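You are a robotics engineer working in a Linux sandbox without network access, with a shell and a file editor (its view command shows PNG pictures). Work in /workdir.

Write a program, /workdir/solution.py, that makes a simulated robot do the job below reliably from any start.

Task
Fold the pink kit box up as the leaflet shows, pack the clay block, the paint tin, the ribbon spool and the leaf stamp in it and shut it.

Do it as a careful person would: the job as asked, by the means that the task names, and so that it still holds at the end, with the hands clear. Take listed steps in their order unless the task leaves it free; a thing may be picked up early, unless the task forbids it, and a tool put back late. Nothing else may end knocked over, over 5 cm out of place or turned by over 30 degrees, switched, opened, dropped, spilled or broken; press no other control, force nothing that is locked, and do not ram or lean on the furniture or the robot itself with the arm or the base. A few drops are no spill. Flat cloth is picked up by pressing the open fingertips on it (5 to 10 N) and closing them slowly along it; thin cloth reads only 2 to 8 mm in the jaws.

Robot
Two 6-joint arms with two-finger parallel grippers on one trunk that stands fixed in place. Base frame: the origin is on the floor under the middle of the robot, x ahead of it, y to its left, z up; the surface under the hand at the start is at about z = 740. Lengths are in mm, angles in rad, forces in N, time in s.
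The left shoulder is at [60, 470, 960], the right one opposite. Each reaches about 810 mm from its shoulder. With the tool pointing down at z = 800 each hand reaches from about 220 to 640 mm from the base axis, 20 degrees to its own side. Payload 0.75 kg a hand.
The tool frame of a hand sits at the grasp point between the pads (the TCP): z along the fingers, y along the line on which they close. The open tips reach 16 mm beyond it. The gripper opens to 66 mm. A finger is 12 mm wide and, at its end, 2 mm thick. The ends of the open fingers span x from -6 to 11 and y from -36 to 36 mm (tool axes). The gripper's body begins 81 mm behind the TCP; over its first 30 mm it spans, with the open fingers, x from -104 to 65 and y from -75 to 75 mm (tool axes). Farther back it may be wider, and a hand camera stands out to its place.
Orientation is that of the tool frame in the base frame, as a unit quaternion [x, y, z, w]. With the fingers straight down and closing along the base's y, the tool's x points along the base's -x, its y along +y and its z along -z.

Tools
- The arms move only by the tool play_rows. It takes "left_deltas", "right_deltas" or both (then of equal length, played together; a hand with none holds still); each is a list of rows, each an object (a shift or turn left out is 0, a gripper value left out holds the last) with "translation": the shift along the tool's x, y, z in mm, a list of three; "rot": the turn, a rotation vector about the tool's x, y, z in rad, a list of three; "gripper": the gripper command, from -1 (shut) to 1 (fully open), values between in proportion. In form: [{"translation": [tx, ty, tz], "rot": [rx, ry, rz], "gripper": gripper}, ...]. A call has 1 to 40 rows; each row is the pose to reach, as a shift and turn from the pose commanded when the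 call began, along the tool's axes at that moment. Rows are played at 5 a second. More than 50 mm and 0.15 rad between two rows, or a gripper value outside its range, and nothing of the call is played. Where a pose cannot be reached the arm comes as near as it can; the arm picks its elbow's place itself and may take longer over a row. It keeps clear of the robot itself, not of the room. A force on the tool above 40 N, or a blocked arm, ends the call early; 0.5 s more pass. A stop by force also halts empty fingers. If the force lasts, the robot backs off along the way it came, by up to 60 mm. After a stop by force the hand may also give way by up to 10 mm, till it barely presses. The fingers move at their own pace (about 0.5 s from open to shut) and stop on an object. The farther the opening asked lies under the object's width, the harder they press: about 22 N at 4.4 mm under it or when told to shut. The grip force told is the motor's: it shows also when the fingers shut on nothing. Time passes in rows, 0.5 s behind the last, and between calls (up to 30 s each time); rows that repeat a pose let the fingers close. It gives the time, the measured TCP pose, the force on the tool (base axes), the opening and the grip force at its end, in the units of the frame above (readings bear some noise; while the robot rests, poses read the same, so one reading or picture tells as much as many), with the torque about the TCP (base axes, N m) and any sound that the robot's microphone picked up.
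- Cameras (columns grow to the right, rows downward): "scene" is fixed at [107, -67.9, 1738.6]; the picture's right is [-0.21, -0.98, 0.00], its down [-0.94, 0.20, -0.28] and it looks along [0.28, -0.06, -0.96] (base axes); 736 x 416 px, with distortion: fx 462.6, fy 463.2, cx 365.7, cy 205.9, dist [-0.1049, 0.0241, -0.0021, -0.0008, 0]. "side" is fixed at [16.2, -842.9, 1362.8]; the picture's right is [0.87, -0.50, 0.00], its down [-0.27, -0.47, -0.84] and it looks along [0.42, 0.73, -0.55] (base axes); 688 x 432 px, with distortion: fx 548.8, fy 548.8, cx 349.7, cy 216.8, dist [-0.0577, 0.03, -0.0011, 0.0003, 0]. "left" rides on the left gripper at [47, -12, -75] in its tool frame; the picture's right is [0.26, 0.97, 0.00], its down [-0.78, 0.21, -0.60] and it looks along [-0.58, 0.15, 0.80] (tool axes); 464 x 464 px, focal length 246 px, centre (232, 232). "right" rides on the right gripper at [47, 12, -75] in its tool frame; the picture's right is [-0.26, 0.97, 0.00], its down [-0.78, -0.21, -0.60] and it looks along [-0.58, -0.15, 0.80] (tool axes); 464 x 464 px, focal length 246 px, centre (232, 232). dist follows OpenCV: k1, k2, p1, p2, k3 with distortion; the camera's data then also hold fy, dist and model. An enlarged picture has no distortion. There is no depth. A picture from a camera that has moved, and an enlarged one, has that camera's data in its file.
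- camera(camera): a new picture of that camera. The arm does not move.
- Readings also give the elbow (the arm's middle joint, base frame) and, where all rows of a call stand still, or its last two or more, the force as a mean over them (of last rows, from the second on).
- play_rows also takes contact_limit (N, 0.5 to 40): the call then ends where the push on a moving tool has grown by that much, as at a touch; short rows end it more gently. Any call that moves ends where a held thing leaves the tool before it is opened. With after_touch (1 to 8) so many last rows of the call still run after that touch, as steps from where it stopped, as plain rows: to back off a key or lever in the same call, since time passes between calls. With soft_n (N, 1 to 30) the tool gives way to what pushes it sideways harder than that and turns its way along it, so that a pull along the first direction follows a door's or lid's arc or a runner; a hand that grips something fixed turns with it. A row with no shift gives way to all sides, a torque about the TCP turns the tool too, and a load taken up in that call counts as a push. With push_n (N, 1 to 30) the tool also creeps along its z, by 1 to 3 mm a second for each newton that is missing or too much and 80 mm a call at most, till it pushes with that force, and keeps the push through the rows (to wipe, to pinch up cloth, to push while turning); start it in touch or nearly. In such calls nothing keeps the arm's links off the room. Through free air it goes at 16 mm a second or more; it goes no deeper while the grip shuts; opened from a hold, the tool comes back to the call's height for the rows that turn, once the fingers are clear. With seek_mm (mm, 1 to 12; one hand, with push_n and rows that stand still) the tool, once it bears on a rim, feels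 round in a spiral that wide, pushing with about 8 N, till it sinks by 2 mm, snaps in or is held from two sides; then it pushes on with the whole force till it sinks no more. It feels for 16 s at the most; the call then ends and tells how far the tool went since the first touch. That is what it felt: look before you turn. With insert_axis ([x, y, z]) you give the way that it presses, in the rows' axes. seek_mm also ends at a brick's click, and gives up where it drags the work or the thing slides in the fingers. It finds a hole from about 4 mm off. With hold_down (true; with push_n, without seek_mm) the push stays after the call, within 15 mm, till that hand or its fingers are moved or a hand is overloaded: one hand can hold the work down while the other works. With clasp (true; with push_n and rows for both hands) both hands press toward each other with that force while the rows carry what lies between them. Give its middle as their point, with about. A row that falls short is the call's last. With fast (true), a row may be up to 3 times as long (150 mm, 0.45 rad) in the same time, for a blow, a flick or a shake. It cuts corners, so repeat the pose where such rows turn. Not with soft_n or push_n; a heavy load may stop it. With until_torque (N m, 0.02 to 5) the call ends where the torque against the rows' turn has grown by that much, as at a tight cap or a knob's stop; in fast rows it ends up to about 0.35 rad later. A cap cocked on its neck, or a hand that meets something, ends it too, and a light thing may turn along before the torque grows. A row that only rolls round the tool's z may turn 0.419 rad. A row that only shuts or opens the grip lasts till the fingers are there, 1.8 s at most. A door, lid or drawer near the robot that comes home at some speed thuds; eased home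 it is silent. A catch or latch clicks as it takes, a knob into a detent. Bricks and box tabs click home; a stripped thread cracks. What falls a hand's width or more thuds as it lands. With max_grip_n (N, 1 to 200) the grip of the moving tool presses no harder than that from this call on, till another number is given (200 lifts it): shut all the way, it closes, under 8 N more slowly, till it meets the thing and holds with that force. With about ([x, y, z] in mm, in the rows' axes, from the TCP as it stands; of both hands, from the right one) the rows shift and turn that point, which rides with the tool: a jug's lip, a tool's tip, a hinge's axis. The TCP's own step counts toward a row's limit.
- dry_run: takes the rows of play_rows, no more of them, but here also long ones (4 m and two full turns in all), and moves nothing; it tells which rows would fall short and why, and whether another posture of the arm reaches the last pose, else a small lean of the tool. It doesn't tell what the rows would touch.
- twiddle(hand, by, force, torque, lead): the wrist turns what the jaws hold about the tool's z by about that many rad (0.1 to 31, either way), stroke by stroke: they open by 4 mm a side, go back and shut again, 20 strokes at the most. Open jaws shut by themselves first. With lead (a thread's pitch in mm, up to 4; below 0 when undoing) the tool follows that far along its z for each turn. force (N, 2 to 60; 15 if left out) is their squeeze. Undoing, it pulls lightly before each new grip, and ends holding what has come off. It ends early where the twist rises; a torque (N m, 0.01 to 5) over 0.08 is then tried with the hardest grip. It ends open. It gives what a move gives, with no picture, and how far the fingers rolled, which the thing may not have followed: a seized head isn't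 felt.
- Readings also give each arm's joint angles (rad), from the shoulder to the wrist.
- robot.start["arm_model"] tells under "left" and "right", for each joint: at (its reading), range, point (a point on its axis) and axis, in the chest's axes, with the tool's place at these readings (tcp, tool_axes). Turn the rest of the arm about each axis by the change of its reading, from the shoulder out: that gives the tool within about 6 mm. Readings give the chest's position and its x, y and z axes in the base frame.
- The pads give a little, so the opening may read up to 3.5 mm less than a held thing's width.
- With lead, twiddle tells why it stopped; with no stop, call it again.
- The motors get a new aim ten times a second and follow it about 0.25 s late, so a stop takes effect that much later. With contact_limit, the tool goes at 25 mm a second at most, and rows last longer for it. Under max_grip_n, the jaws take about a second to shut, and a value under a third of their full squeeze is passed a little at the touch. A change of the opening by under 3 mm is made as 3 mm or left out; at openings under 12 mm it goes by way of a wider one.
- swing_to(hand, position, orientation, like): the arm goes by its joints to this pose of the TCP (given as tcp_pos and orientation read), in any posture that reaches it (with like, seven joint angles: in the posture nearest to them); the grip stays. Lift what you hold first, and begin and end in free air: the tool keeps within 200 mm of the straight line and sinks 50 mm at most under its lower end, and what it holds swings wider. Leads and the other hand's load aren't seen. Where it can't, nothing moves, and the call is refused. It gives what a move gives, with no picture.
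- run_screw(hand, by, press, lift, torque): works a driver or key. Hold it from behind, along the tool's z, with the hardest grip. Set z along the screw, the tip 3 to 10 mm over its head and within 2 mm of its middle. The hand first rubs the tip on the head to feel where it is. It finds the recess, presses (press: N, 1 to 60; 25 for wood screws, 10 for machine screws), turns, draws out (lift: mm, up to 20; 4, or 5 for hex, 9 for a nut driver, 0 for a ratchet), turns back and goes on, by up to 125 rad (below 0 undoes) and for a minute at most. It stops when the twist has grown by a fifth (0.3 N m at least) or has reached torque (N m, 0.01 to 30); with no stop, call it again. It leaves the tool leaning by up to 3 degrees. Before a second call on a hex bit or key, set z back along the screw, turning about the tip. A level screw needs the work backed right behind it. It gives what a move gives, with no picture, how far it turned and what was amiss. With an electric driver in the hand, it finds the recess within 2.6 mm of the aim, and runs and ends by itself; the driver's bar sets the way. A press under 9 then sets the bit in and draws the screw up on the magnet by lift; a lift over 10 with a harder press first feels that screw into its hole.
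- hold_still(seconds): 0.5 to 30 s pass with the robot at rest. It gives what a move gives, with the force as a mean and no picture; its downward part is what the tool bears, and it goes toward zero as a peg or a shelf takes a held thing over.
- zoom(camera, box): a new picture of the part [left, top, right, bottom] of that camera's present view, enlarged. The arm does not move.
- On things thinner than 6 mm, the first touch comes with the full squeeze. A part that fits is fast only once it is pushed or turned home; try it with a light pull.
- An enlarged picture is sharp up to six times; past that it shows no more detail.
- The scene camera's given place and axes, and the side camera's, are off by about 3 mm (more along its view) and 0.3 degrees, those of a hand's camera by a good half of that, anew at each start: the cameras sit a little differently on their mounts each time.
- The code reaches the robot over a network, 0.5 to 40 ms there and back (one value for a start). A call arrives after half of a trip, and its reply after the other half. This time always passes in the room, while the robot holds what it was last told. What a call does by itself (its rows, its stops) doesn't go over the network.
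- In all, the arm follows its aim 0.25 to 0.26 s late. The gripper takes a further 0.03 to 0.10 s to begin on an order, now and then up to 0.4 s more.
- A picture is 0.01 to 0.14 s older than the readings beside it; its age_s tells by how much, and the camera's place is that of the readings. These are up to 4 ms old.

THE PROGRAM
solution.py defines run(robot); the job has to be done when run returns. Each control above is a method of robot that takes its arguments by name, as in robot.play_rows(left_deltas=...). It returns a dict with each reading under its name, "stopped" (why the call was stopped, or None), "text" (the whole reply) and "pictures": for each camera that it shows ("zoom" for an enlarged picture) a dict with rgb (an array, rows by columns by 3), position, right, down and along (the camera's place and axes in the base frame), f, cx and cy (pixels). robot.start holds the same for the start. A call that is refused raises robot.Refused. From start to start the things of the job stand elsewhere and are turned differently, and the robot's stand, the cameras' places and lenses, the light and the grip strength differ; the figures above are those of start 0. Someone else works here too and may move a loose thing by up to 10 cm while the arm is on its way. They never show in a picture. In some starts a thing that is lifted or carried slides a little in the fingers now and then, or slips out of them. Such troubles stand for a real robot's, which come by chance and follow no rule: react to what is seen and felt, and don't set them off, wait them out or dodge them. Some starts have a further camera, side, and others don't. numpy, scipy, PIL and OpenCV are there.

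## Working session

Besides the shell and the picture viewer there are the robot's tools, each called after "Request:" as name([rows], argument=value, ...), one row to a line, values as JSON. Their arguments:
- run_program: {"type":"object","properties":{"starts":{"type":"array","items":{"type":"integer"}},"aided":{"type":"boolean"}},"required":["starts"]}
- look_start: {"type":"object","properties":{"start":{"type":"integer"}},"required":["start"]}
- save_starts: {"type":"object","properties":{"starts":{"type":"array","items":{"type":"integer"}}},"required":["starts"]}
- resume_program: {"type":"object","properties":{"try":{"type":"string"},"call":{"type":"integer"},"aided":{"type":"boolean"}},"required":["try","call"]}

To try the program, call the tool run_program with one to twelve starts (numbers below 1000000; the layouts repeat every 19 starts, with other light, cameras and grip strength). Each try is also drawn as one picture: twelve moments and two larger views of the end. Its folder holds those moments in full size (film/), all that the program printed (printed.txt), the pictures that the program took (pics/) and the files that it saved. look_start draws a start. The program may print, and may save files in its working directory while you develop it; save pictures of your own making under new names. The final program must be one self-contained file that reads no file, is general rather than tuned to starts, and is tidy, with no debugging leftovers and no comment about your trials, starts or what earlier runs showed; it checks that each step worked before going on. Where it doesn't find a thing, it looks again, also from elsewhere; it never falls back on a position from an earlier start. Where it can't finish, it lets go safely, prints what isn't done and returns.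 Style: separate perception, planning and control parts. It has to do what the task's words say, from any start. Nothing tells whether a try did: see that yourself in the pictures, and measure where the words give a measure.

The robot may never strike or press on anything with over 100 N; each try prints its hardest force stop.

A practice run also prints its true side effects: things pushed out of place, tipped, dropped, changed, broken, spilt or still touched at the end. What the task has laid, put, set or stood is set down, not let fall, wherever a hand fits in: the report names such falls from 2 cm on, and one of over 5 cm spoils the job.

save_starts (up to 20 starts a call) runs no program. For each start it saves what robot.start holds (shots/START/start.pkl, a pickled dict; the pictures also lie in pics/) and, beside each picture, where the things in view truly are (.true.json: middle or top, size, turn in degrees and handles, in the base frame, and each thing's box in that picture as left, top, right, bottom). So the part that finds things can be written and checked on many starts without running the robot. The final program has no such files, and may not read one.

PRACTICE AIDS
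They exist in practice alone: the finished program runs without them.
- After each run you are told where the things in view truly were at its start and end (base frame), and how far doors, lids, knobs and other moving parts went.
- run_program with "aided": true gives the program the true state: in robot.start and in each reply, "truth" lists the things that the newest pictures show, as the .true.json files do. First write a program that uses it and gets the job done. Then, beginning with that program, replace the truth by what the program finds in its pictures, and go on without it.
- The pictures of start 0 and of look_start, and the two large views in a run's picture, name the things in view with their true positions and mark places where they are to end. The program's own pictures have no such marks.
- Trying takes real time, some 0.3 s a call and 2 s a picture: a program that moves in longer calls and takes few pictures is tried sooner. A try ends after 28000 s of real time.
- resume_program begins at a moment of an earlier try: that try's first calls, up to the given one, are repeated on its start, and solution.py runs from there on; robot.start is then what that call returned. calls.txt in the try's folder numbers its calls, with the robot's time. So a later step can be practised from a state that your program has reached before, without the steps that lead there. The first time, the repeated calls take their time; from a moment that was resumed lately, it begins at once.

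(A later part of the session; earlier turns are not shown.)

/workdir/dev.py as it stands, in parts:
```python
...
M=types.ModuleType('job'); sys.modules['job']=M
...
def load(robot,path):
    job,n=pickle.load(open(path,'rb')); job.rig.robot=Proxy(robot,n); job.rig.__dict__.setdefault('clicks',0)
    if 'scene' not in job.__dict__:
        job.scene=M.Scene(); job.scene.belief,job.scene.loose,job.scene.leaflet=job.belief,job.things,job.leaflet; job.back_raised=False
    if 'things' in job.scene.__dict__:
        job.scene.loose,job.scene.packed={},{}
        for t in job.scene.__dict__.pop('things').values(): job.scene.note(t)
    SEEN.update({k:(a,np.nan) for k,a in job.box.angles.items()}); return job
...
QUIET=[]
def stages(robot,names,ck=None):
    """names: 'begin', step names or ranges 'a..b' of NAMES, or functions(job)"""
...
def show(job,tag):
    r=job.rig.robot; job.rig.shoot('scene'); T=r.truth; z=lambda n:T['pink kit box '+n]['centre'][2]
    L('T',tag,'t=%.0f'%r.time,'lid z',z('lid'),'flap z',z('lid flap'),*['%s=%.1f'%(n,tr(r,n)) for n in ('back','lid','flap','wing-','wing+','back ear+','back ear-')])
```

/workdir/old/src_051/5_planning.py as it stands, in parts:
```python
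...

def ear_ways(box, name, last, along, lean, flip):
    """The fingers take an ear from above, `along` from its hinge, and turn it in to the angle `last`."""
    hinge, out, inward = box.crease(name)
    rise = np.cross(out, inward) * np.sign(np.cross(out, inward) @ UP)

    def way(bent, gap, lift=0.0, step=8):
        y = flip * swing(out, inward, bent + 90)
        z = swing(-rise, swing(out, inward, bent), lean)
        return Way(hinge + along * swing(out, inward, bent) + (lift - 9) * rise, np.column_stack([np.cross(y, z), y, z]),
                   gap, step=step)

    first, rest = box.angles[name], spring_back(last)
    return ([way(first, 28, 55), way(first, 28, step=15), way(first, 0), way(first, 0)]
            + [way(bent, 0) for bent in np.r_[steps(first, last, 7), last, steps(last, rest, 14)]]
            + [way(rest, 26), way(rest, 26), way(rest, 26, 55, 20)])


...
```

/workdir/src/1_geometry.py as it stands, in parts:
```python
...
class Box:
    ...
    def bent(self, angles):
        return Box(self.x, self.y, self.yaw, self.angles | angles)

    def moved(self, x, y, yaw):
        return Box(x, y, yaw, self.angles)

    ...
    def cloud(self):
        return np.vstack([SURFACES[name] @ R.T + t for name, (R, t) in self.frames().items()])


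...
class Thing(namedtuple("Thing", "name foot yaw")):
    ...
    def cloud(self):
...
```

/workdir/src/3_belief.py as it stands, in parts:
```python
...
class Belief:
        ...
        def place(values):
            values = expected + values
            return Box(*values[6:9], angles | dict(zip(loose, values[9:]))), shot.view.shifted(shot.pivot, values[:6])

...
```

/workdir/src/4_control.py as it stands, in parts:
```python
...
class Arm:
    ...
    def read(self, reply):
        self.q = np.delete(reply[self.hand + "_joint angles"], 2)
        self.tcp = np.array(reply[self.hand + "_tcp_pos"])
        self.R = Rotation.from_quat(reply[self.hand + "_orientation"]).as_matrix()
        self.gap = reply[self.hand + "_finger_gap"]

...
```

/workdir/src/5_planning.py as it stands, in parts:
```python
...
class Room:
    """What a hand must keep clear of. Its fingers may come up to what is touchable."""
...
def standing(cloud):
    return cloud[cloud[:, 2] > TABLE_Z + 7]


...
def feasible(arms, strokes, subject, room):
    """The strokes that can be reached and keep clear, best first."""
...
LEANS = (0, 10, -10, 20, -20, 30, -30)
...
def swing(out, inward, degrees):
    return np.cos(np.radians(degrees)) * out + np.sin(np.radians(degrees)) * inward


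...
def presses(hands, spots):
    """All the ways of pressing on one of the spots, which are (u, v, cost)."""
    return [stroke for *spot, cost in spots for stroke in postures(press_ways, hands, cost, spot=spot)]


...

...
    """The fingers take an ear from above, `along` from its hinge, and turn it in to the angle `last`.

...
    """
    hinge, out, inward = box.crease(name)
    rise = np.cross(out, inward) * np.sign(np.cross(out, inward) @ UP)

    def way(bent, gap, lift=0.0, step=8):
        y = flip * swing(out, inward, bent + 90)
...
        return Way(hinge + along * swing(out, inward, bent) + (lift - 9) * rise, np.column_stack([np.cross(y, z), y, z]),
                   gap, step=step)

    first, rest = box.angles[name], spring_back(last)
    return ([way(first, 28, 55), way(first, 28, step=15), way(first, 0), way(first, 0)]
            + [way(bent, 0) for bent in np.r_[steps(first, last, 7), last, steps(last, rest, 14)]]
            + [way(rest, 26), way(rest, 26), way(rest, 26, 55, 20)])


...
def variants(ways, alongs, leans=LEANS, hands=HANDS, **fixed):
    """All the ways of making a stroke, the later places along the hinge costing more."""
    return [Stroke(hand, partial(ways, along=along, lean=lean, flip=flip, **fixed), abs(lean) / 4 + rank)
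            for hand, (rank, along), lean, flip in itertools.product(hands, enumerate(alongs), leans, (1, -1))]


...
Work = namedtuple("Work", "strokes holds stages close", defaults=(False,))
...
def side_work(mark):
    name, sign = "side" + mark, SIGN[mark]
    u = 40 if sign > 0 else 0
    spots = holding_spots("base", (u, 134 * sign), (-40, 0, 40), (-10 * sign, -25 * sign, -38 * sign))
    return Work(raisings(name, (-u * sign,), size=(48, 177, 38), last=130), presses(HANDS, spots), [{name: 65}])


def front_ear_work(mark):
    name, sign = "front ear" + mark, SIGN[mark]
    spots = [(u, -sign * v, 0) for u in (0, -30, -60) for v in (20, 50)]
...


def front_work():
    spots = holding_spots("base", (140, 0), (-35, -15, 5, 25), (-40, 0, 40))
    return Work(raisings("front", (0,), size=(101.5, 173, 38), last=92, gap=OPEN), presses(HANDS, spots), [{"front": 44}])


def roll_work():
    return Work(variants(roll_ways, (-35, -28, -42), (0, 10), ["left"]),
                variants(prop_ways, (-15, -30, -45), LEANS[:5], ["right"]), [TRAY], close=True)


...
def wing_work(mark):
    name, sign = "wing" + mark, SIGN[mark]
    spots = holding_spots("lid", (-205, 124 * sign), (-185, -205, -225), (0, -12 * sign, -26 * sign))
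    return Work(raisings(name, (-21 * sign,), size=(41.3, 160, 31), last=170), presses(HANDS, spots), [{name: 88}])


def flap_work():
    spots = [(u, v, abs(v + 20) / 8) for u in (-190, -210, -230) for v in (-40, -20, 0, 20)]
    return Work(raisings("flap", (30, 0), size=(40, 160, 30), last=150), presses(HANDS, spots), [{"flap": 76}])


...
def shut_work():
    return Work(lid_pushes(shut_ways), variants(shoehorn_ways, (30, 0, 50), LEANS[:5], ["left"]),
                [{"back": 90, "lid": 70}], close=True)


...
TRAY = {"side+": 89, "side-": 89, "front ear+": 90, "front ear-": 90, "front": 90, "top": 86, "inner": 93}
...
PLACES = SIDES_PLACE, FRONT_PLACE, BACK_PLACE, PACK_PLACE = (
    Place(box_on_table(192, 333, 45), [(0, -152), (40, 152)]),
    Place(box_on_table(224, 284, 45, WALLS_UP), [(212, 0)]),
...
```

```bash
cd /workdir && python3 - <<'EOF'
p='src/5_planning.py'; s=open(p).read()
s=s.replace('''def ear_ways(box, name, last, along, lean, flip):
    """The fingers take an ear from above, `along` from its hinge, and turn it in to the angle `last`."""''','''def ear_ways(box, name, last, along, lean, sway, flip):
    """The fingers take an ear from above, `along` from its hinge, and turn it in to the angle `last`.

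    On the way their lean changes by `sway`.
    """''')
s=s.replace("z = swing(-rise, swing(out, inward, bent), lean)","z = swing(-rise, swing(out, inward, bent), lean + sway * bent / last)")
s=s.replace('''    return Work(variants(ear_ways, (40,), LEANS[:5], name=name, last=138), presses(HANDS, spots), [{name: 70}])''','''    strokes = [stroke._replace(cost=stroke.cost + abs(sway) / 6) for sway in (0, -12, -24)
               for stroke in variants(ear_ways, (40,), LEANS[:5], name=name, last=138, sway=sway)]
    return Work(strokes, presses(HANDS, spots), [{name: 70}])''')
open(p,'w').write(s)
EOF
cat > tmp/t_margin.py <<'EOF'
"""for each work: share of random box poses / arm faults with a feasible stroke, and the typical best score"""
import sys; exec(open('/workdir/dev.py').read()); M.L=L=lambda *a:None
job,_=pickle.load(open('/workdir/runs/059_start0/ck_begin.pkl','rb')); B=job.scene.belief; rng=np.random.default_rng(1)
leaf=pickle.load(open('/workdir/tmp/leaflets.pkl','rb'))
S={'side-':64,'side+':64}; E=TRAY|{'back ear-':92}; E2=E|{'back ear+':92}
W={'side-':(SIDES_PLACE,side_work('-'),{}),'side+':(SIDES_PLACE,side_work('+'),{'side-':64}),'fear-':(SIDES_PLACE,front_ear_work('-'),S),'fear+':(SIDES_PLACE,front_ear_work('+'),S|{'front ear-':68}),
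 'front':(FRONT_PLACE,front_work(),{}),'roll':(FRONT_PLACE,roll_work(),{'front':44}),'wing+':(BACK_PLACE,wing_work('+'),E2),'wing-':(BACK_PLACE,wing_work('-'),E2|{'wing+':88}),'flap':(BACK_PLACE,flap_work(),E2|{'wing+':88,'wing-':88}),
 'shut':(PACK_PLACE,shut_work(),{'back':24})}
for arg in sys.argv[1:]:
    k,*d=arg.split(':'); d=np.array(eval(d[0]) if d else (0,0,0)); place,work,folds=W[k]; out=[]; rng=np.random.default_rng(1)
    for i in range(12):
        for h in HANDS: B.mean[B.index[h]]=rng.normal(size=14)*B.ARM*0.7
        n=d+rng.uniform(-1,1,3)*[9,9,4]; box=place.box.moved(*(place.box.origin+n[0]*ALONG+n[1]*ACROSS)[:2],place.box.yaw+n[2]).bent({a:v+rng.normal()*2 for a,v in folds.items()})
        clouds=[box.bent(s).cloud() for s in [{}]+work.stages]; up=standing(np.vstack(clouds)); still=clouds[0][np.linalg.norm(clouds[-1]-clouds[0],axis=1)<15]
        if np.any((up[:,0]<CHEST+2)&(up[:,2]>760)): out.append('chest'); continue
        p=feasible(job.arms,work.strokes,box,Room(leaf[i],still)); out.append('%d/%d'%(len(p),p[0].score) if p else '--')
    print(arg,*out)
EOF
cd /tmp; export OMP_NUM_THREADS=1; (python3 /workdir/tmp/t_margin.py side- side+ fear- fear+ front > a.txt &  python3 /workdir/tmp/t_margin.py roll wing+ wing- flap shut > b.txt; wait); cat a.txt b.txt
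```

```text
side- 6/24 5/24 6/24 6/24 5/24 5/24 5/23 5/24 6/24 6/24 5/24 5/24
side+ 12/21 4/14 8/16 12/19 12/22 12/14 8/16 8/17 12/19 12/21 8/16 8/16
fear- 8/13 -- 8/13 8/12 -- 7/11 4/10 -- 8/12 -- -- --
fear+ 10/16 10/17 11/18 11/17 10/19 13/22 9/16 11/17 10/16 10/19 13/22 11/16
front 2/14 2/13 2/16 2/13 1/9 2/16 2/16 2/18 2/16 2/15 2/16 2/17
roll 2/14 2/15 4/20 4/20 4/18 2/12 2/12 4/20 4/20 4/19 2/14 2/16
wing+ 2/14 4/17 2/16 2/13 2/14 2/13 2/15 2/15 2/15 2/15 2/15 4/13
wing- 6/24 5/24 4/23 6/24 5/24 6/24 5/24 6/24 6/24 6/24 6/24 4/24
flap 4/17 4/18 4/16 4/14 4/12 4/15 4/14 3/13 4/18 4/15 4/17 4/17
shut 75/23 49/19 58/21 48/18 43/19 55/21 54/21 chest 55/18 45/19 57/19 55/20
```

```bash
cd /workdir && sed -i 's/variants(ear_ways, (40,), LEANS\[:5\], name=name/variants(ear_ways, (40, 32), LEANS, name=name/; s/for sway in (0, -12, -24)/for sway in (0, -15, -30, -45)/' src/5_planning.py && cd /tmp; export OMP_NUM_THREADS=1; (python3 /workdir/tmp/t_margin.py fear- "fear-:(-10,0,0)" "side+:(-10,0,0)" "side-:(-10,0,0)" "fear+:(-10,0,0)" > a.txt &  python3 /workdir/tmp/t_margin.py "front:(10,0,0)" "roll:(10,0,0)" "front:(0,-8,0)" "roll:(0,-8,0)" "wing+:(8,0,0)" "wing+:(0,0,5)" "wing+:(0,0,-5)" "wing+:(0,8,0)"  > b.txt; wait); cat a.txt b.txt
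```

```text
fear- 27/13 1/-10 29/13 23/12 -- 24/11 16/10 -- 28/12 -- -- --
fear-:(-10,0,0) 32/15 27/11 36/14 28/14 7/9 25/13 29/12 26/11 34/14 14/10 4/4 26/11
side+:(-10,0,0) 8/15 4/14 4/15 8/18 8/16 6/14 4/15 8/17 12/20 12/22 4/15 4/15
side-:(-10,0,0) 6/24 5/23 6/24 6/24 6/24 5/24 5/23 5/24 6/24 6/24 5/24 5/24
fear+:(-10,0,0) 24/15 29/17 31/18 29/17 28/19 28/22 28/17 28/16 29/17 27/19 31/22 28/16
front:(10,0,0) 2/14 2/13 2/16 2/12 1/9 2/16 2/16 2/18 2/16 2/15 2/16 2/17
roll:(10,0,0) 2/16 2/17 4/22 4/20 4/19 2/13 2/14 4/21 4/22 4/19 2/16 2/18
front:(0,-8,0) 2/16 2/15 2/18 2/15 2/15 2/18 2/18 2/19 chest 2/17 2/17 2/19
roll:(0,-8,0) 2/14 chest chest 4/20 2/17 2/11 2/12 chest 4/21 4/20 2/14 2/16
wing+:(8,0,0) 4/14 4/17 2/16 2/13 6/14 4/13 2/15 2/15 2/16 4/15 4/16 4/13
wing+:(0,0,5) 6/16 4/16 2/14 4/15 10/13 6/15 4/15 2/14 2/14 6/14 6/15 6/15
wing+:(0,0,-5) 2/16 2/19 2/18 2/14 2/15 2/14 2/16 2/17 2/17 2/16 2/17 2/14
wing+:(0,8,0) 6/15 4/18 2/16 2/13 6/14 4/14 2/15 2/16 2/16 4/15 4/16 4/14
```

```bash
cd /workdir && sed -i 's/box_on_table(192, 333, 45)/box_on_table(182, 333, 45)/' src/5_planning.py && cat src/[1-6]*.py > old/baseline_061.py && cat > solution.py <<'EOF'
exec(open('/workdir/dev.py').read())
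QUIET.append(1)
def run(robot):
    job=stages(robot,['begin','side-..shut']); show(job,'end')
EOF
cp solution.py tmp/full.py; Q=1 python3 tmp/dry.py 0 begin,side-..shut | tail -3
```

```text
finished
```

Request:
run_program(starts=[0,1,3,4,5,6], aided=true)

```text
start 0: the program ran to its end; ended at 1090 s after 629 calls; force stops 5, the hardest at 40 N; side effects: none; picture: runs/062_start0/film.png
truly, at the start (base frame, mm): pink kit box middle [307.0, -155.0, 741.0], turned 125.0 degrees; clay block middle [428.0, 95.0, 749.0], turned -58.0 degrees; pink kit box inside top [306.0, -156.0, 743.0], turned 125.0 degrees; paint tin middle [523.0, 59.0, 749.0], turned -125.0 degrees; ribbon spool middle [555.0, -169.0, 749.0], turned -138.0 degrees; leaf stamp middle [591.0, -82.0, 749.0], turned -108.0 degrees; pink kit box right front ear middle [339.0, 3.0, 741.0], turned to -0.0 degrees (shut 90.0, open 0.0); pink kit box wall top middle [424.0, -72.0, 741.0], turned to -0.0 degrees (shut 90.0, open 0.0); pink kit box inner wall middle [446.0, -56.0, 741.0], turned to 0.0 degrees (shut 90.0, open 0.0); pink kit box front wall middle [402.0, -88.0, 741.0], turned to -0.0 degrees (shut 90.0, open 0.0); pink kit box right side middle [243.0, -65.0, 741.0], turned to 0.0 degrees (shut 90.0, open 0.0); pink kit box left side middle [371.0, -245.0, 741.0], turned to 0.0 degrees (shut 90.0, open 0.0); pink kit box left back ear middle [277.0, -312.0, 741.0], turned to 0.0 degrees (shut 90.0, open 0.0); leaflet middle [588.0, -376.0, 873.0], turned -126.0 degrees; pink kit box left front ear middle [467.0, -177.0, 741.0], turned to -0.0 degrees (shut 90.0, open 0.0); pink kit box back wall middle [213.0, -222.0, 741.0], turned to -0.0 degrees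 (shut 90.0, open 0.0)
truly, at the end (base frame, mm): pink kit box middle [392.0, -46.0, 742.0], turned 116.0 degrees; clay block middle [518.0, 262.0, 749.0], turned -178.0 degrees; pink kit box inside top [390.0, -47.0, 743.0], turned 116.0 degrees; paint tin middle [587.0, 192.0, 749.0], turned -63.0 degrees; ribbon spool middle [555.0, -169.0, 749.0], turned -138.0 degrees; leaf stamp middle [591.0, -82.0, 749.0], turned -108.0 degrees; pink kit box left lid wing middle [230.0, -237.0, 742.0], turned to 0.3 degrees (shut 90.0, open 0.0); pink kit box right front ear middle [444.0, 58.0, 776.0], turned to 81.9 degrees (shut 90.0, open 0.0); pink kit box right side middle [349.0, 41.0, 763.0], turned to 64.7 degrees (shut 90.0, open 0.0); pink kit box left back ear middle [330.0, -181.0, 764.0], turned to -0.9 degrees (shut 90.0, open 0.0); pink kit box lid middle [189.0, -145.0, 741.0], turned to 0.0 degrees (shut 90.0, open 0.0); pink kit box inner wall middle [484.0, -1.0, 798.0], turned to 39.5 degrees (shut 90.0, open 0.0); pink kit box right back ear middle [246.0, -10.0, 763.0], turned to 0.2 degrees (shut 90.0, open 0.0); pink kit box wall top middle [502.0, 8.0, 781.0], turned to 55.9 degrees (shut 90.0, open 0.0); leaflet middle [588.0, -376.0, 873.0], turned -126.0 degrees; pink kit box front wall middle [489.0, 2.0, 760.0], turned to 48.8 degrees (shut 90.0, open 0.0)
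truly, parts that move: pink kit box right front ear turns from 90 (shut) to 0 (open) degrees: -0 at the start, -0 to 133.1 on the way, 81.9 at the end; pink kit box wall top turns from 90 (shut) to 0 (open) degrees: -0 at the start, -0 to 97.6 on the way, 55.9 at the end; pink kit box inner wall turns from 90 (shut) to 0 (open) degrees: 0 at the start, 0 to 89.8 on the way, 39.5 at the end; pink kit box front wall turns from 90 (shut) to 0 (open) degrees: -0 at the start, -0.1 to 96.4 on the way, 48.8 at the end; pink kit box right side turns from 90 (shut) to 0 (open) degrees: 0 at the start, 0 to 127.7 on the way, 64.7 at the end; pink kit box left side turns from 90 (shut) to 0 (open) degrees: 0 at the start, 0 to 134.9 on the way, 71.6 at the end; pink kit box left back ear turns from 90 (shut) to 0 (open) degrees: 0 at the start, -1.4 to 0.2 on the way, -0.9 at the end; pink kit box left front ear turns from 90 (shut) to 0 (open) degrees: -0 at the start, -1.4 to 102.2 on the way, 85.5 at the end
rolling the front wall over: a move ended early: stopped in row 2 (left hand): the force on the tool passed its limit at 40 N (the readings are from after the stop); the commanded pose is now the measured one
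rolling the front wall over: a move ended early: stopped in row 2 (left hand): the force on the tool passed its limit at 40 N (the readings are from after the stop); the commanded pose is now the measured one
rolling the front wall over: a move ended early: stopped in row 2 (left hand): the force on the tool passed its limit at 40 N (the readings are from after the stop); the commanded pose is now the measured one
rolling the front wall over: a move ended early: stopped in row 2 (left hand): the force on the tool passed its limit at 40 N (the readings are from after the stop); the commanded pose is now the measured one
rolling the front wall over: the box would not be moved into place
rolling the front wall over: a move ended early: stopped in row 1 (left hand): the force on the tool passed its limit at 40 N (the readings are from after the stop); the commanded pose is now the measured one
rolling the front wall over did not work
FAILED in roll #628 t=1089 box [242.2 307.3] 26.2 err [-3.4 -0.   0.2] front=48/49 top=61/56 inner=34/40 side+=66/65 side-=69/72 frontE+=80/82 frontE-=86/86

start 1: the program ran to its end; ended at 917 s after 432 calls; force stops 0; side effects: none; picture: runs/062_start1/film.png
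truly, at the start (base frame, mm): pink kit box middle [297.0, -95.0, 741.0], turned 149.0 degrees; clay block middle [437.0, 120.0, 749.0], turned -75.0 degrees; pink kit box inside top [296.0, -96.0, 743.0], turned 149.0 degrees; paint tin middle [510.0, 2.0, 749.0], turned -108.0 degrees; ribbon spool middle [503.0, -208.0, 749.0], turned -155.0 degrees; leaf stamp middle [590.0, -127.0, 749.0], turned -83.0 degrees; pink kit box wall top middle [371.0, 28.0, 741.0], turned to -0.0 degrees (shut 90.0, open 0.0); pink kit box inner wall middle [385.0, 51.0, 741.0], turned to 0.0 degrees (shut 90.0, open 0.0); pink kit box front wall middle [357.0, 4.0, 741.0], turned to -0.0 degrees (shut 90.0, open 0.0); pink kit box right front ear middle [263.0, 63.0, 741.0], turned to -0.0 degrees (shut 90.0, open 0.0); pink kit box left front ear middle [452.0, -52.0, 741.0], turned to -0.0 degrees (shut 90.0, open 0.0); pink kit box right side middle [202.0, -37.0, 741.0], turned to 0.0 degrees (shut 90.0, open 0.0); pink kit box left back ear middle [331.0, -251.0, 741.0], turned to 0.0 degrees (shut 90.0, open 0.0); pink kit box left side middle [391.0, -152.0, 741.0], turned to 0.0 degrees (shut 90.0, open 0.0); pink kit box back wall middle [236.0, -194.0, 741.0], turned to -0.0 degrees (shut 90.0, open 0.0); pink kit box left lid wing middle [263.0, -343.0, 741.0], turned to 0.0 degrees (shut 90.0, open 0.0)
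truly, at the end (base frame, mm): pink kit box middle [449.0, 2.0, 741.0], turned 179.0 degrees; clay block middle [414.0, 24.0, 752.0], turned 176.0 degrees; pink kit box inside top [449.0, 0.0, 743.0], turned 179.0 degrees; paint tin middle [479.0, -43.0, 752.0], turned -25.0 degrees; ribbon spool middle [415.0, -48.0, 752.0], turned -129.0 degrees; leaf stamp middle [492.0, 35.0, 752.0], turned -61.0 degrees; pink kit box right front ear middle [393.0, 91.0, 766.0], turned to 89.6 degrees (shut 90.0, open 0.0); leaflet middle [444.0, -499.0, 873.0], turned -137.0 degrees; pink kit box wall top middle [451.0, 90.0, 790.0], turned to 89.8 degrees (shut 90.0, open 0.0); pink kit box front wall middle [451.0, 94.0, 766.0], turned to 89.4 degrees (shut 90.0, open 0.0); pink kit box inner wall middle [450.0, 87.0, 766.0], turned to 89.3 degrees (shut 90.0, open 0.0); pink kit box lid flap middle [446.0, -158.0, 956.0], turned to 60.4 degrees (shut 90.0, open 0.0); pink kit box right lid wing middle [365.0, -129.0, 867.0], turned to 89.0 degrees (shut 90.0, open 0.0); pink kit box left front ear middle [508.0, 89.0, 766.0], turned to 89.6 degrees (shut 90.0, open 0.0); pink kit box lid middle [447.0, -148.0, 859.0], turned to 28.8 degrees (shut 90.0, open 0.0); pink kit box right side middle [362.0, 3.0, 766.0], turned to 89.2 degrees (shut 90.0, open 0.0)
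truly, parts that move: pink kit box wall top turns from 90 (shut) to 0 (open) degrees: -0 at the start, -0 to 98.1 on the way, 89.8 at the end; pink kit box inner wall turns from 90 (shut) to 0 (open) degrees: 0 at the start, 0 to 108.6 on the way, 89.3 at the end; pink kit box front wall turns from 90 (shut) to 0 (open) degrees: -0 at the start, -0.1 to 95.2 on the way, 89.4 at the end; pink kit box right front ear turns from 90 (shut) to 0 (open) degrees: -0 at the start, -0 to 99.8 on the way, 89.6 at the end; pink kit box left front ear turns from 90 (shut) to 0 (open) degrees: -0 at the start, -3.7 to 101 on the way, 89.6 at the end; pink kit box right side turns from 90 (shut) to 0 (open) degrees: 0 at the start, 0 to 128.3 on the way, 89.2 at the end; pink kit box left back ear turns from 90 (shut) to 0 (open) degrees: 0 at the start, -3.6 to 172 on the way, 92.9 at the end; pink kit box left side turns from 90 (shut) to 0 (open) degrees: 0 at the start, 0 to 136.2 on the way, 89.2 at the end
rolling the front wall over: the left hand does not see the box where it lay
folding the right-hand back ear: the right hand does not see the box where it lay
packing the things: a move ended early: stopped in row 5 (left hand): the held thing left the tool; the commanded pose is now the measured one
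shutting the lid: the lid does not go down
shutting the lid: no hand can take the clay block to its place
shutting the lid: no hand can take the clay block to its place
shutting the lid: no hand can take the clay block to its place
shutting the lid did not work
FAILED in shut #431 t=901 box [235.1 401.3] 269.7 err [   1.  -119.6 -179.3] top=86/90 inner=93/89 back=39/86 lid=28/29 flap=74/60

start 3: the program ran to its end; ended at 531 s after 263 calls; force stops 0; side effects: none; picture: runs/062_start3/film.png
truly, at the start (base frame, mm): pink kit box middle [279.0, -139.0, 741.0], turned 154.0 degrees; clay block middle [431.0, 75.0, 749.0], turned -44.0 degrees; pink kit box inside top [278.0, -140.0, 743.0], turned 154.0 degrees; paint tin middle [527.0, 82.0, 749.0], turned -170.0 degrees; ribbon spool middle [533.0, -130.0, 749.0], turned -141.0 degrees; leaf stamp middle [554.0, -14.0, 749.0], turned -136.0 degrees; pink kit box left side middle [378.0, -188.0, 741.0], turned to 0.0 degrees (shut 90.0, open 0.0); pink kit box left front ear middle [430.0, -82.0, 741.0], turned to -0.0 degrees (shut 90.0, open 0.0); pink kit box left back ear middle [327.0, -291.0, 741.0], turned to 0.0 degrees (shut 90.0, open 0.0); pink kit box front wall middle [330.0, -35.0, 741.0], turned to -0.0 degrees (shut 90.0, open 0.0); pink kit box inner wall middle [355.0, 14.0, 741.0], turned to 0.0 degrees (shut 90.0, open 0.0); pink kit box back wall middle [228.0, -242.0, 741.0], turned to -0.0 degrees (shut 90.0, open 0.0); pink kit box wall top middle [343.0, -10.0, 741.0], turned to -0.0 degrees (shut 90.0, open 0.0); pink kit box right front ear middle [232.0, 16.0, 741.0], turned to -0.0 degrees (shut 90.0, open 0.0); pink kit box right side middle [180.0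, -90.0, 741.0], turned to 0.0 degrees (shut 90.0, open 0.0); pink kit box left lid wing middle [268.0, -389.0, 741.0], turned to 0.0 degrees (shut 90.0, open 0.0)
truly, at the end (base frame, mm): pink kit box middle [369.0, -42.0, 741.0], turned 135.0 degrees; clay block middle [515.0, 260.0, 749.0], turned -104.0 degrees; pink kit box inside top [368.0, -43.0, 743.0], turned 135.0 degrees; paint tin middle [574.0, 204.0, 749.0], turned -110.0 degrees; ribbon spool middle [519.0, -269.0, 749.0], turned -141.0 degrees; leaf stamp middle [578.0, -209.0, 749.0], turned 163.0 degrees; leaflet middle [418.0, -536.0, 873.0], turned -145.0 degrees; pink kit box left lid wing middle [280.0, -276.0, 742.0], turned to 0.1 degrees (shut 90.0, open 0.0); pink kit box right front ear middle [390.0, 61.0, 766.0], turned to 89.6 degrees (shut 90.0, open 0.0); pink kit box lid flap middle [136.0, -278.0, 742.0], turned to 0.0 degrees (shut 90.0, open 0.0); pink kit box lid middle [210.0, -203.0, 741.0], turned to 0.0 degrees (shut 90.0, open 0.0); pink kit box left back ear middle [350.0, -185.0, 765.0], turned to -1.2 degrees (shut 90.0, open 0.0); pink kit box right side middle [307.0, 19.0, 766.0], turned to 89.1 degrees (shut 90.0, open 0.0); pink kit box wall top middle [431.0, 21.0, 790.0], turned to 88.7 degrees (shut 90.0, open 0.0); pink kit box front wall middle [434.0, 23.0, 766.0], turned to 89.4 degrees (shut 90.0, open 0.0); pink kit box inner wall middle [429.0, 18.0, 766.0], turned to 90.4 degrees (shut 90.0, open 0.0)
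truly, parts that move: pink kit box left side turns from 90 (shut) to 0 (open) degrees: 0 at the start, 0 to 135.5 on the way, 89.1 at the end; pink kit box left front ear turns from 90 (shut) to 0 (open) degrees: -0 at the start, -1.8 to 97.1 on the way, 89.6 at the end; pink kit box left back ear turns from 90 (shut) to 0 (open) degrees: 0 at the start, -1.8 to 0.3 on the way, -1.2 at the end; pink kit box front wall turns from 90 (shut) to 0 (open) degrees: -0 at the start, -0.1 to 93.4 on the way, 89.4 at the end; pink kit box inner wall turns from 90 (shut) to 0 (open) degrees: 0 at the start, 0 to 109.5 on the way, 90.4 at the end; pink kit box back wall turns from 90 (shut) to 0 (open) degrees: -0 at the start, -0 to 1.2 on the way, -0 at the end; pink kit box wall top turns from 90 (shut) to 0 (open) degrees: -0 at the start, -0 to 98.3 on the way, 88.7 at the end; pink kit box right front ear turns from 90 (shut) to 0 (open) degrees: -0 at the start, -0 to 96 on the way, 89.6 at the end
folding the right-hand back ear: the right hand does not see the box where it lay
folding the right-hand back ear: the right hand does not see the box where it lay
folding the right-hand back ear: the right hand does not see the box where it lay
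folding the right-hand back ear: the right hand does not see the box where it lay
folding the right-hand back ear did not work
FAILED in bear- #262 t=530 box [230.9 293. ] 44.8 err [ 1.4 -1.9 -0.2] backE-=-3/-1

start 4: the program ran to its end; ended at 918 s after 416 calls; force stops 0; side effects: none; picture: runs/062_start4/film.png
truly, at the start (base frame, mm): pink kit box middle [283.0, -152.0, 741.0], turned 130.0 degrees; clay block middle [516.0, 105.0, 749.0], turned -56.0 degrees; pink kit box inside top [282.0, -153.0, 743.0], turned 130.0 degrees; paint tin middle [486.0, -10.0, 749.0], turned -144.0 degrees; ribbon spool middle [528.0, -137.0, 749.0], turned -140.0 degrees; leaf stamp middle [625.0, -89.0, 749.0], turned -121.0 degrees; leaflet middle [467.0, -459.0, 873.0], turned -134.0 degrees; pink kit box left side middle [353.0, -237.0, 741.0], turned to 0.0 degrees (shut 90.0, open 0.0); pink kit box left front ear middle [444.0, -162.0, 741.0], turned to -0.0 degrees (shut 90.0, open 0.0); pink kit box left back ear middle [265.0, -311.0, 741.0], turned to 0.0 degrees (shut 90.0, open 0.0); pink kit box right front ear middle [303.0, 8.0, 741.0], turned to -0.0 degrees (shut 90.0, open 0.0); pink kit box front wall middle [372.0, -78.0, 741.0], turned to -0.0 degrees (shut 90.0, open 0.0); pink kit box wall top middle [393.0, -61.0, 741.0], turned to -0.0 degrees (shut 90.0, open 0.0); pink kit box inner wall middle [414.0, -44.0, 741.0], turned to 0.0 degrees (shut 90.0, open 0.0); pink kit box back wall middle [194.0, -226.0, 741.0], turned to -0.0 degrees (shut 90.0, open 0.0); pink kit box right side middle [212.0, -67.0, 741.0], turned to 0.0 degrees (shut 90.0, open 0.0)
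truly, at the end (base frame, mm): pink kit box middle [417.0, -11.0, 741.0], turned 156.0 degrees; clay block middle [455.0, -2.0, 752.0], turned -24.0 degrees; pink kit box inside top [417.0, -12.0, 743.0], turned 156.0 degrees; paint tin middle [369.0, -28.0, 752.0], turned -138.0 degrees; ribbon spool middle [427.0, -69.0, 752.0], turned -166.0 degrees; leaf stamp middle [390.0, 39.0, 752.0], turned -114.0 degrees; pink kit box right front ear middle [402.0, 94.0, 766.0], turned to 89.6 degrees (shut 90.0, open 0.0); leaflet middle [467.0, -459.0, 873.0], turned -134.0 degrees; pink kit box wall top middle [454.0, 70.0, 790.0], turned to 82.0 degrees (shut 90.0, open 0.0); pink kit box front wall middle [455.0, 73.0, 766.0], turned to 89.5 degrees (shut 90.0, open 0.0); pink kit box inner wall middle [452.0, 66.0, 767.0], turned to 97.0 degrees (shut 90.0, open 0.0); pink kit box lid flap middle [451.0, 63.0, 770.0], turned to 88.2 degrees (shut 90.0, open 0.0); pink kit box right side middle [338.0, 25.0, 766.0], turned to 89.6 degrees (shut 90.0, open 0.0); pink kit box right lid wing middle [341.0, 21.0, 771.0], turned to 88.9 degrees (shut 90.0, open 0.0); pink kit box left front ear middle [506.0, 46.0, 766.0], turned to 89.6 degrees (shut 90.0, open 0.0); pink kit box lid middle [415.0, -16.0, 789.0], turned to 91.6 degrees (shut 90.0, open 0.0)
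truly, parts that move: pink kit box left side turns from 90 (shut) to 0 (open) degrees: 0 at the start, 0 to 134.9 on the way, 89.9 at the end; pink kit box left front ear turns from 90 (shut) to 0 (open) degrees: -0 at the start, -1.3 to 97.4 on the way, 89.6 at the end; pink kit box left back ear turns from 90 (shut) to 0 (open) degrees: 0 at the start, -1.3 to 172 on the way, 100.9 at the end; pink kit box right front ear turns from 90 (shut) to 0 (open) degrees: -0 at the start, -0 to 97 on the way, 89.6 at the end; pink kit box front wall turns from 90 (shut) to 0 (open) degrees: -0 at the start, -0.1 to 93.9 on the way, 89.5 at the end; pink kit box wall top turns from 90 (shut) to 0 (open) degrees: -0 at the start, -0 to 98.1 on the way, 82 at the end; pink kit box inner wall turns from 90 (shut) to 0 (open) degrees: 0 at the start, 0 to 107.3 on the way, 97 at the end; pink kit box back wall turns from 90 (shut) to 0 (open) degrees: -0 at the start, -0.4 to 23.5 on the way, 23.5 at the end
finished

start 5: the program ran to its end; ended at 803 s after 374 calls; force stops 1, the hardest at 42 N; side effects: none; picture: runs/062_start5/film.png
truly, at the start (base frame, mm): pink kit box middle [331.0, -135.0, 741.0], turned 140.0 degrees; clay block middle [491.0, 110.0, 749.0], turned -37.0 degrees; pink kit box inside top [330.0, -136.0, 743.0], turned 140.0 degrees; paint tin middle [553.0, 53.0, 749.0], turned -134.0 degrees; ribbon spool middle [524.0, -193.0, 749.0], turned -118.0 degrees; leaf stamp middle [597.0, -105.0, 749.0], turned -106.0 degrees; pink kit box right front ear middle [323.0, 27.0, 741.0], turned to -0.0 degrees (shut 90.0, open 0.0); pink kit box inner wall middle [441.0, -5.0, 741.0], turned to 0.0 degrees (shut 90.0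, open 0.0); pink kit box wall top middle [423.0, -26.0, 741.0], turned to -0.0 degrees (shut 90.0, open 0.0); pink kit box front wall middle [406.0, -46.0, 741.0], turned to -0.0 degrees (shut 90.0, open 0.0); pink kit box right side middle [246.0, -63.0, 741.0], turned to 0.0 degrees (shut 90.0, open 0.0); leaflet middle [489.0, -474.0, 873.0], turned -128.0 degrees; pink kit box left back ear middle [340.0, -294.0, 741.0], turned to 0.0 degrees (shut 90.0, open 0.0); pink kit box left side middle [415.0, -206.0, 741.0], turned to 0.0 degrees (shut 90.0, open 0.0); pink kit box left front ear middle [491.0, -117.0, 741.0], turned to -0.0 degrees (shut 90.0, open 0.0); pink kit box back wall middle [256.0, -223.0, 741.0], turned to -0.0 degrees (shut 90.0, open 0.0)
truly, at the end (base frame, mm): pink kit box middle [493.0, 5.0, 750.0], turned -138.0 degrees; clay block middle [509.0, 248.0, 749.0], turned -96.0 degrees; pink kit box inside top [494.0, 3.0, 751.0], turned -138.0 degrees; paint tin middle [575.0, 196.0, 749.0], turned -104.0 degrees; ribbon spool middle [552.0, -191.0, 749.0], turned -118.0 degrees; leaf stamp middle [597.0, -105.0, 749.0], turned -105.0 degrees; pink kit box wall top middle [431.0, 73.0, 790.0], turned to 76.7 degrees (shut 90.0, open 0.0); pink kit box left front ear middle [475.0, 110.0, 766.0], turned to 89.6 degrees (shut 90.0, open 0.0); pink kit box front wall middle [430.0, 74.0, 766.0], turned to 89.6 degrees (shut 90.0, open 0.0); pink kit box inner wall middle [435.0, 69.0, 768.0], turned to 102.2 degrees (shut 90.0, open 0.0); pink kit box right front ear middle [389.0, 33.0, 766.0], turned to 89.6 degrees (shut 90.0, open 0.0); leaflet middle [538.0, -499.0, 873.0], turned -140.0 degrees; pink kit box left side middle [556.0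, 64.0, 774.0], turned to 88.6 degrees (shut 90.0, open 0.0); pink kit box right side middle [427.0, -52.0, 774.0], turned to 88.5 degrees (shut 90.0, open 0.0); pink kit box right back ear middle [503.0, -137.0, 784.0], turned to 0.2 degrees (shut 90.0, open 0.0); pink kit box right lid wing middle [571.0, -233.0, 767.0], turned to -1.0 degrees (shut 90.0, open 0.0)
truly, parts that move: pink kit box right front ear turns from 90 (shut) to 0 (open) degrees: -0 at the start, -0 to 100.1 on the way, 89.6 at the end; pink kit box inner wall turns from 90 (shut) to 0 (open) degrees: 0 at the start, 0 to 108.5 on the way, 102.2 at the end; pink kit box wall top turns from 90 (shut) to 0 (open) degrees: -0 at the start, -0 to 98.2 on the way, 76.7 at the end; pink kit box front wall turns from 90 (shut) to 0 (open) degrees: -0 at the start, -0.1 to 95.7 on the way, 89.6 at the end; pink kit box right side turns from 90 (shut) to 0 (open) degrees: 0 at the start, 0 to 125.2 on the way, 88.5 at the end; pink kit box left back ear turns from 90 (shut) to 0 (open) degrees: 0 at the start, -2.7 to 0.2 on the way, -1 at the end; pink kit box left side turns from 90 (shut) to 0 (open) degrees: 0 at the start, 0 to 135.7 on the way, 88.6 at the end; pink kit box left front ear turns from 90 (shut) to 0 (open) degrees: -0 at the start, -2.8 to 102.2 on the way, 89.6 at the end
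rolling the front wall over: a move ended early: stopped in row 2 (left hand): the force on the tool passed its limit at 42 N (the readings are from after the stop); the commanded pose is now the measured one
rolling the front wall over: the left hand does not see the box where it lay
rolling the front wall over: the clay block or the paint tin or the ribbon spool or the leaf stamp is not to be found
rolling the front wall over: the clay block or the paint tin or the ribbon spool or the leaf stamp is not to be found
rolling the front wall over: the clay block or the paint tin or the ribbon spool or the leaf stamp is not to be found
rolling the front wall over: the clay block or the paint tin or the ribbon spool or the leaf stamp is not to be found
rolling the front wall over did not work
FAILED in roll #373 t=800 box [354.5 360.5] 132.4 err [12.5 -9.2  0.4] front=60/90 top=38/77 inner=36/102 side+=86/88 side-=87/89 frontE+=70/90 frontE-=70/90

start 6: the program ran to its end; ended at 995 s after 472 calls; force stops 3, the hardest at 40 N; side effects: none; picture: runs/062_start6/film.png
truly, at the start (base frame, mm): pink kit box middle [301.0, -93.0, 741.0], turned 125.0 degrees; clay block middle [422.0, 122.0, 749.0], turned -45.0 degrees; pink kit box inside top [300.0, -94.0, 743.0], turned 125.0 degrees; paint tin middle [507.0, 63.0, 749.0], turned -158.0 degrees; ribbon spool middle [435.0, -231.0, 749.0], turned -169.0 degrees; leaf stamp middle [621.0, -104.0, 749.0], turned -129.0 degrees; pink kit box left side middle [365.0, -183.0, 741.0], turned to 0.0 degrees (shut 90.0, open 0.0); pink kit box left back ear middle [271.0, -250.0, 741.0], turned to 0.0 degrees (shut 90.0, open 0.0); pink kit box left front ear middle [461.0, -116.0, 741.0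], turned to -0.0 degrees (shut 90.0, open 0.0); pink kit box back wall middle [206.0, -160.0, 741.0], turned to -0.0 degrees (shut 90.0, open 0.0); pink kit box front wall middle [396.0, -26.0, 741.0], turned to -0.0 degrees (shut 90.0, open 0.0); pink kit box right front ear middle [333.0, 65.0, 741.0], turned to -0.0 degrees (shut 90.0, open 0.0); pink kit box wall top middle [418.0, -10.0, 741.0], turned to -0.0 degrees (shut 90.0, open 0.0); pink kit box right side middle [237.0, -3.0, 741.0], turned to 0.0 degrees (shut 90.0, open 0.0); leaflet middle [490.0, -468.0, 873.0], turned -142.0 degrees; pink kit box inner wall middle [440.0, 5.0, 741.0], turned to 0.0 degrees (shut 90.0, open 0.0)
truly, at the end (base frame, mm): pink kit box middle [450.0, -3.0, 741.0], turned 179.0 degrees; clay block middle [414.0, 19.0, 752.0], turned 177.0 degrees; pink kit box inside top [450.0, -4.0, 743.0], turned 179.0 degrees; paint tin middle [480.0, -47.0, 752.0], turned 168.0 degrees; ribbon spool middle [407.0, -52.0, 752.0], turned -116.0 degrees; leaf stamp middle [495.0, 22.0, 752.0], turned -123.0 degrees; pink kit box right front ear middle [393.0, 86.0, 766.0], turned to 89.6 degrees (shut 90.0, open 0.0); pink kit box wall top middle [451.0, 86.0, 789.0], turned to 91.9 degrees (shut 90.0, open 0.0); pink kit box front wall middle [451.0, 89.0, 766.0], turned to 89.4 degrees (shut 90.0, open 0.0); pink kit box inner wall middle [451.0, 82.0, 766.0], turned to 87.3 degrees (shut 90.0, open 0.0); leaflet middle [490.0, -468.0, 873.0], turned -142.0 degrees; pink kit box right lid wing middle [366.0, -123.0, 868.0], turned to 88.8 degrees (shut 90.0, open 0.0); pink kit box lid flap middle [448.0, -142.0, 960.0], turned to 57.0 degrees (shut 90.0, open 0.0); pink kit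 box left front ear middle [508.0, 85.0, 766.0], turned to 89.6 degrees (shut 90.0, open 0.0); pink kit box right side middle [363.0, -2.0, 766.0], turned to 89.4 degrees (shut 90.0, open 0.0); pink kit box lid middle [448.0, -142.0, 862.0], turned to 33.2 degrees (shut 90.0, open 0.0)
truly, parts that move: pink kit box left side turns from 90 (shut) to 0 (open) degrees: 0 at the start, 0 to 136.2 on the way, 89.5 at the end; pink kit box left back ear turns from 90 (shut) to 0 (open) degrees: 0 at the start, -2.3 to 172 on the way, 92.9 at the end; pink kit box left front ear turns from 90 (shut) to 0 (open) degrees: -0 at the start, -2.4 to 92.8 on the way, 89.6 at the end; pink kit box back wall turns from 90 (shut) to 0 (open) degrees: -0 at the start, -2.2 to 89.2 on the way, 44.4 at the end; pink kit box front wall turns from 90 (shut) to 0 (open) degrees: -0 at the start, -0.1 to 91.8 on the way, 89.4 at the end; pink kit box right front ear turns from 90 (shut) to 0 (open) degrees: -0 at the start, -0.1 to 92.6 on the way, 89.6 at the end; pink kit box wall top turns from 90 (shut) to 0 (open) degrees: -0 at the start, -0.5 to 98.1 on the way, 91.9 at the end; pink kit box right side turns from 90 (shut) to 0 (open) degrees: 0 at the start, 0 to 129.2 on the way, 89.4 at the end
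raising the left-hand wall: a move ended early: stopped in row 2 (right hand): the force on the tool passed its limit at 40 N (the readings are from after the stop); the commanded pose is now the measured one
raising the left-hand wall: a move ended early: stopped in row 13 (right hand): the force on the tool passed its limit at 40 N (the readings are from after the stop); the commanded pose is now the measured one
raising the front wall: a move ended early: stopped in row 10 (right hand): the force on the tool passed its limit at 40 N (the readings are from after the stop); the commanded pose is now the measured one
folding the right-hand back ear: the right hand does not see the box where it lay
packing the things: the ribbon spool is not in the grip
shutting the lid: the lid does not go down
shutting the lid: the lid does not go down
shutting the lid: no hand can take the clay block to its place
shutting the lid: no hand can take the clay block to its place
shutting the lid did not work
FAILED in shut #471 t=983 box [257.5 378.4] 270.8 err [  -0.4  -82.5 -178.2] top=86/92 inner=93/87 back=34/44 lid=48/33 flap=71/57
```

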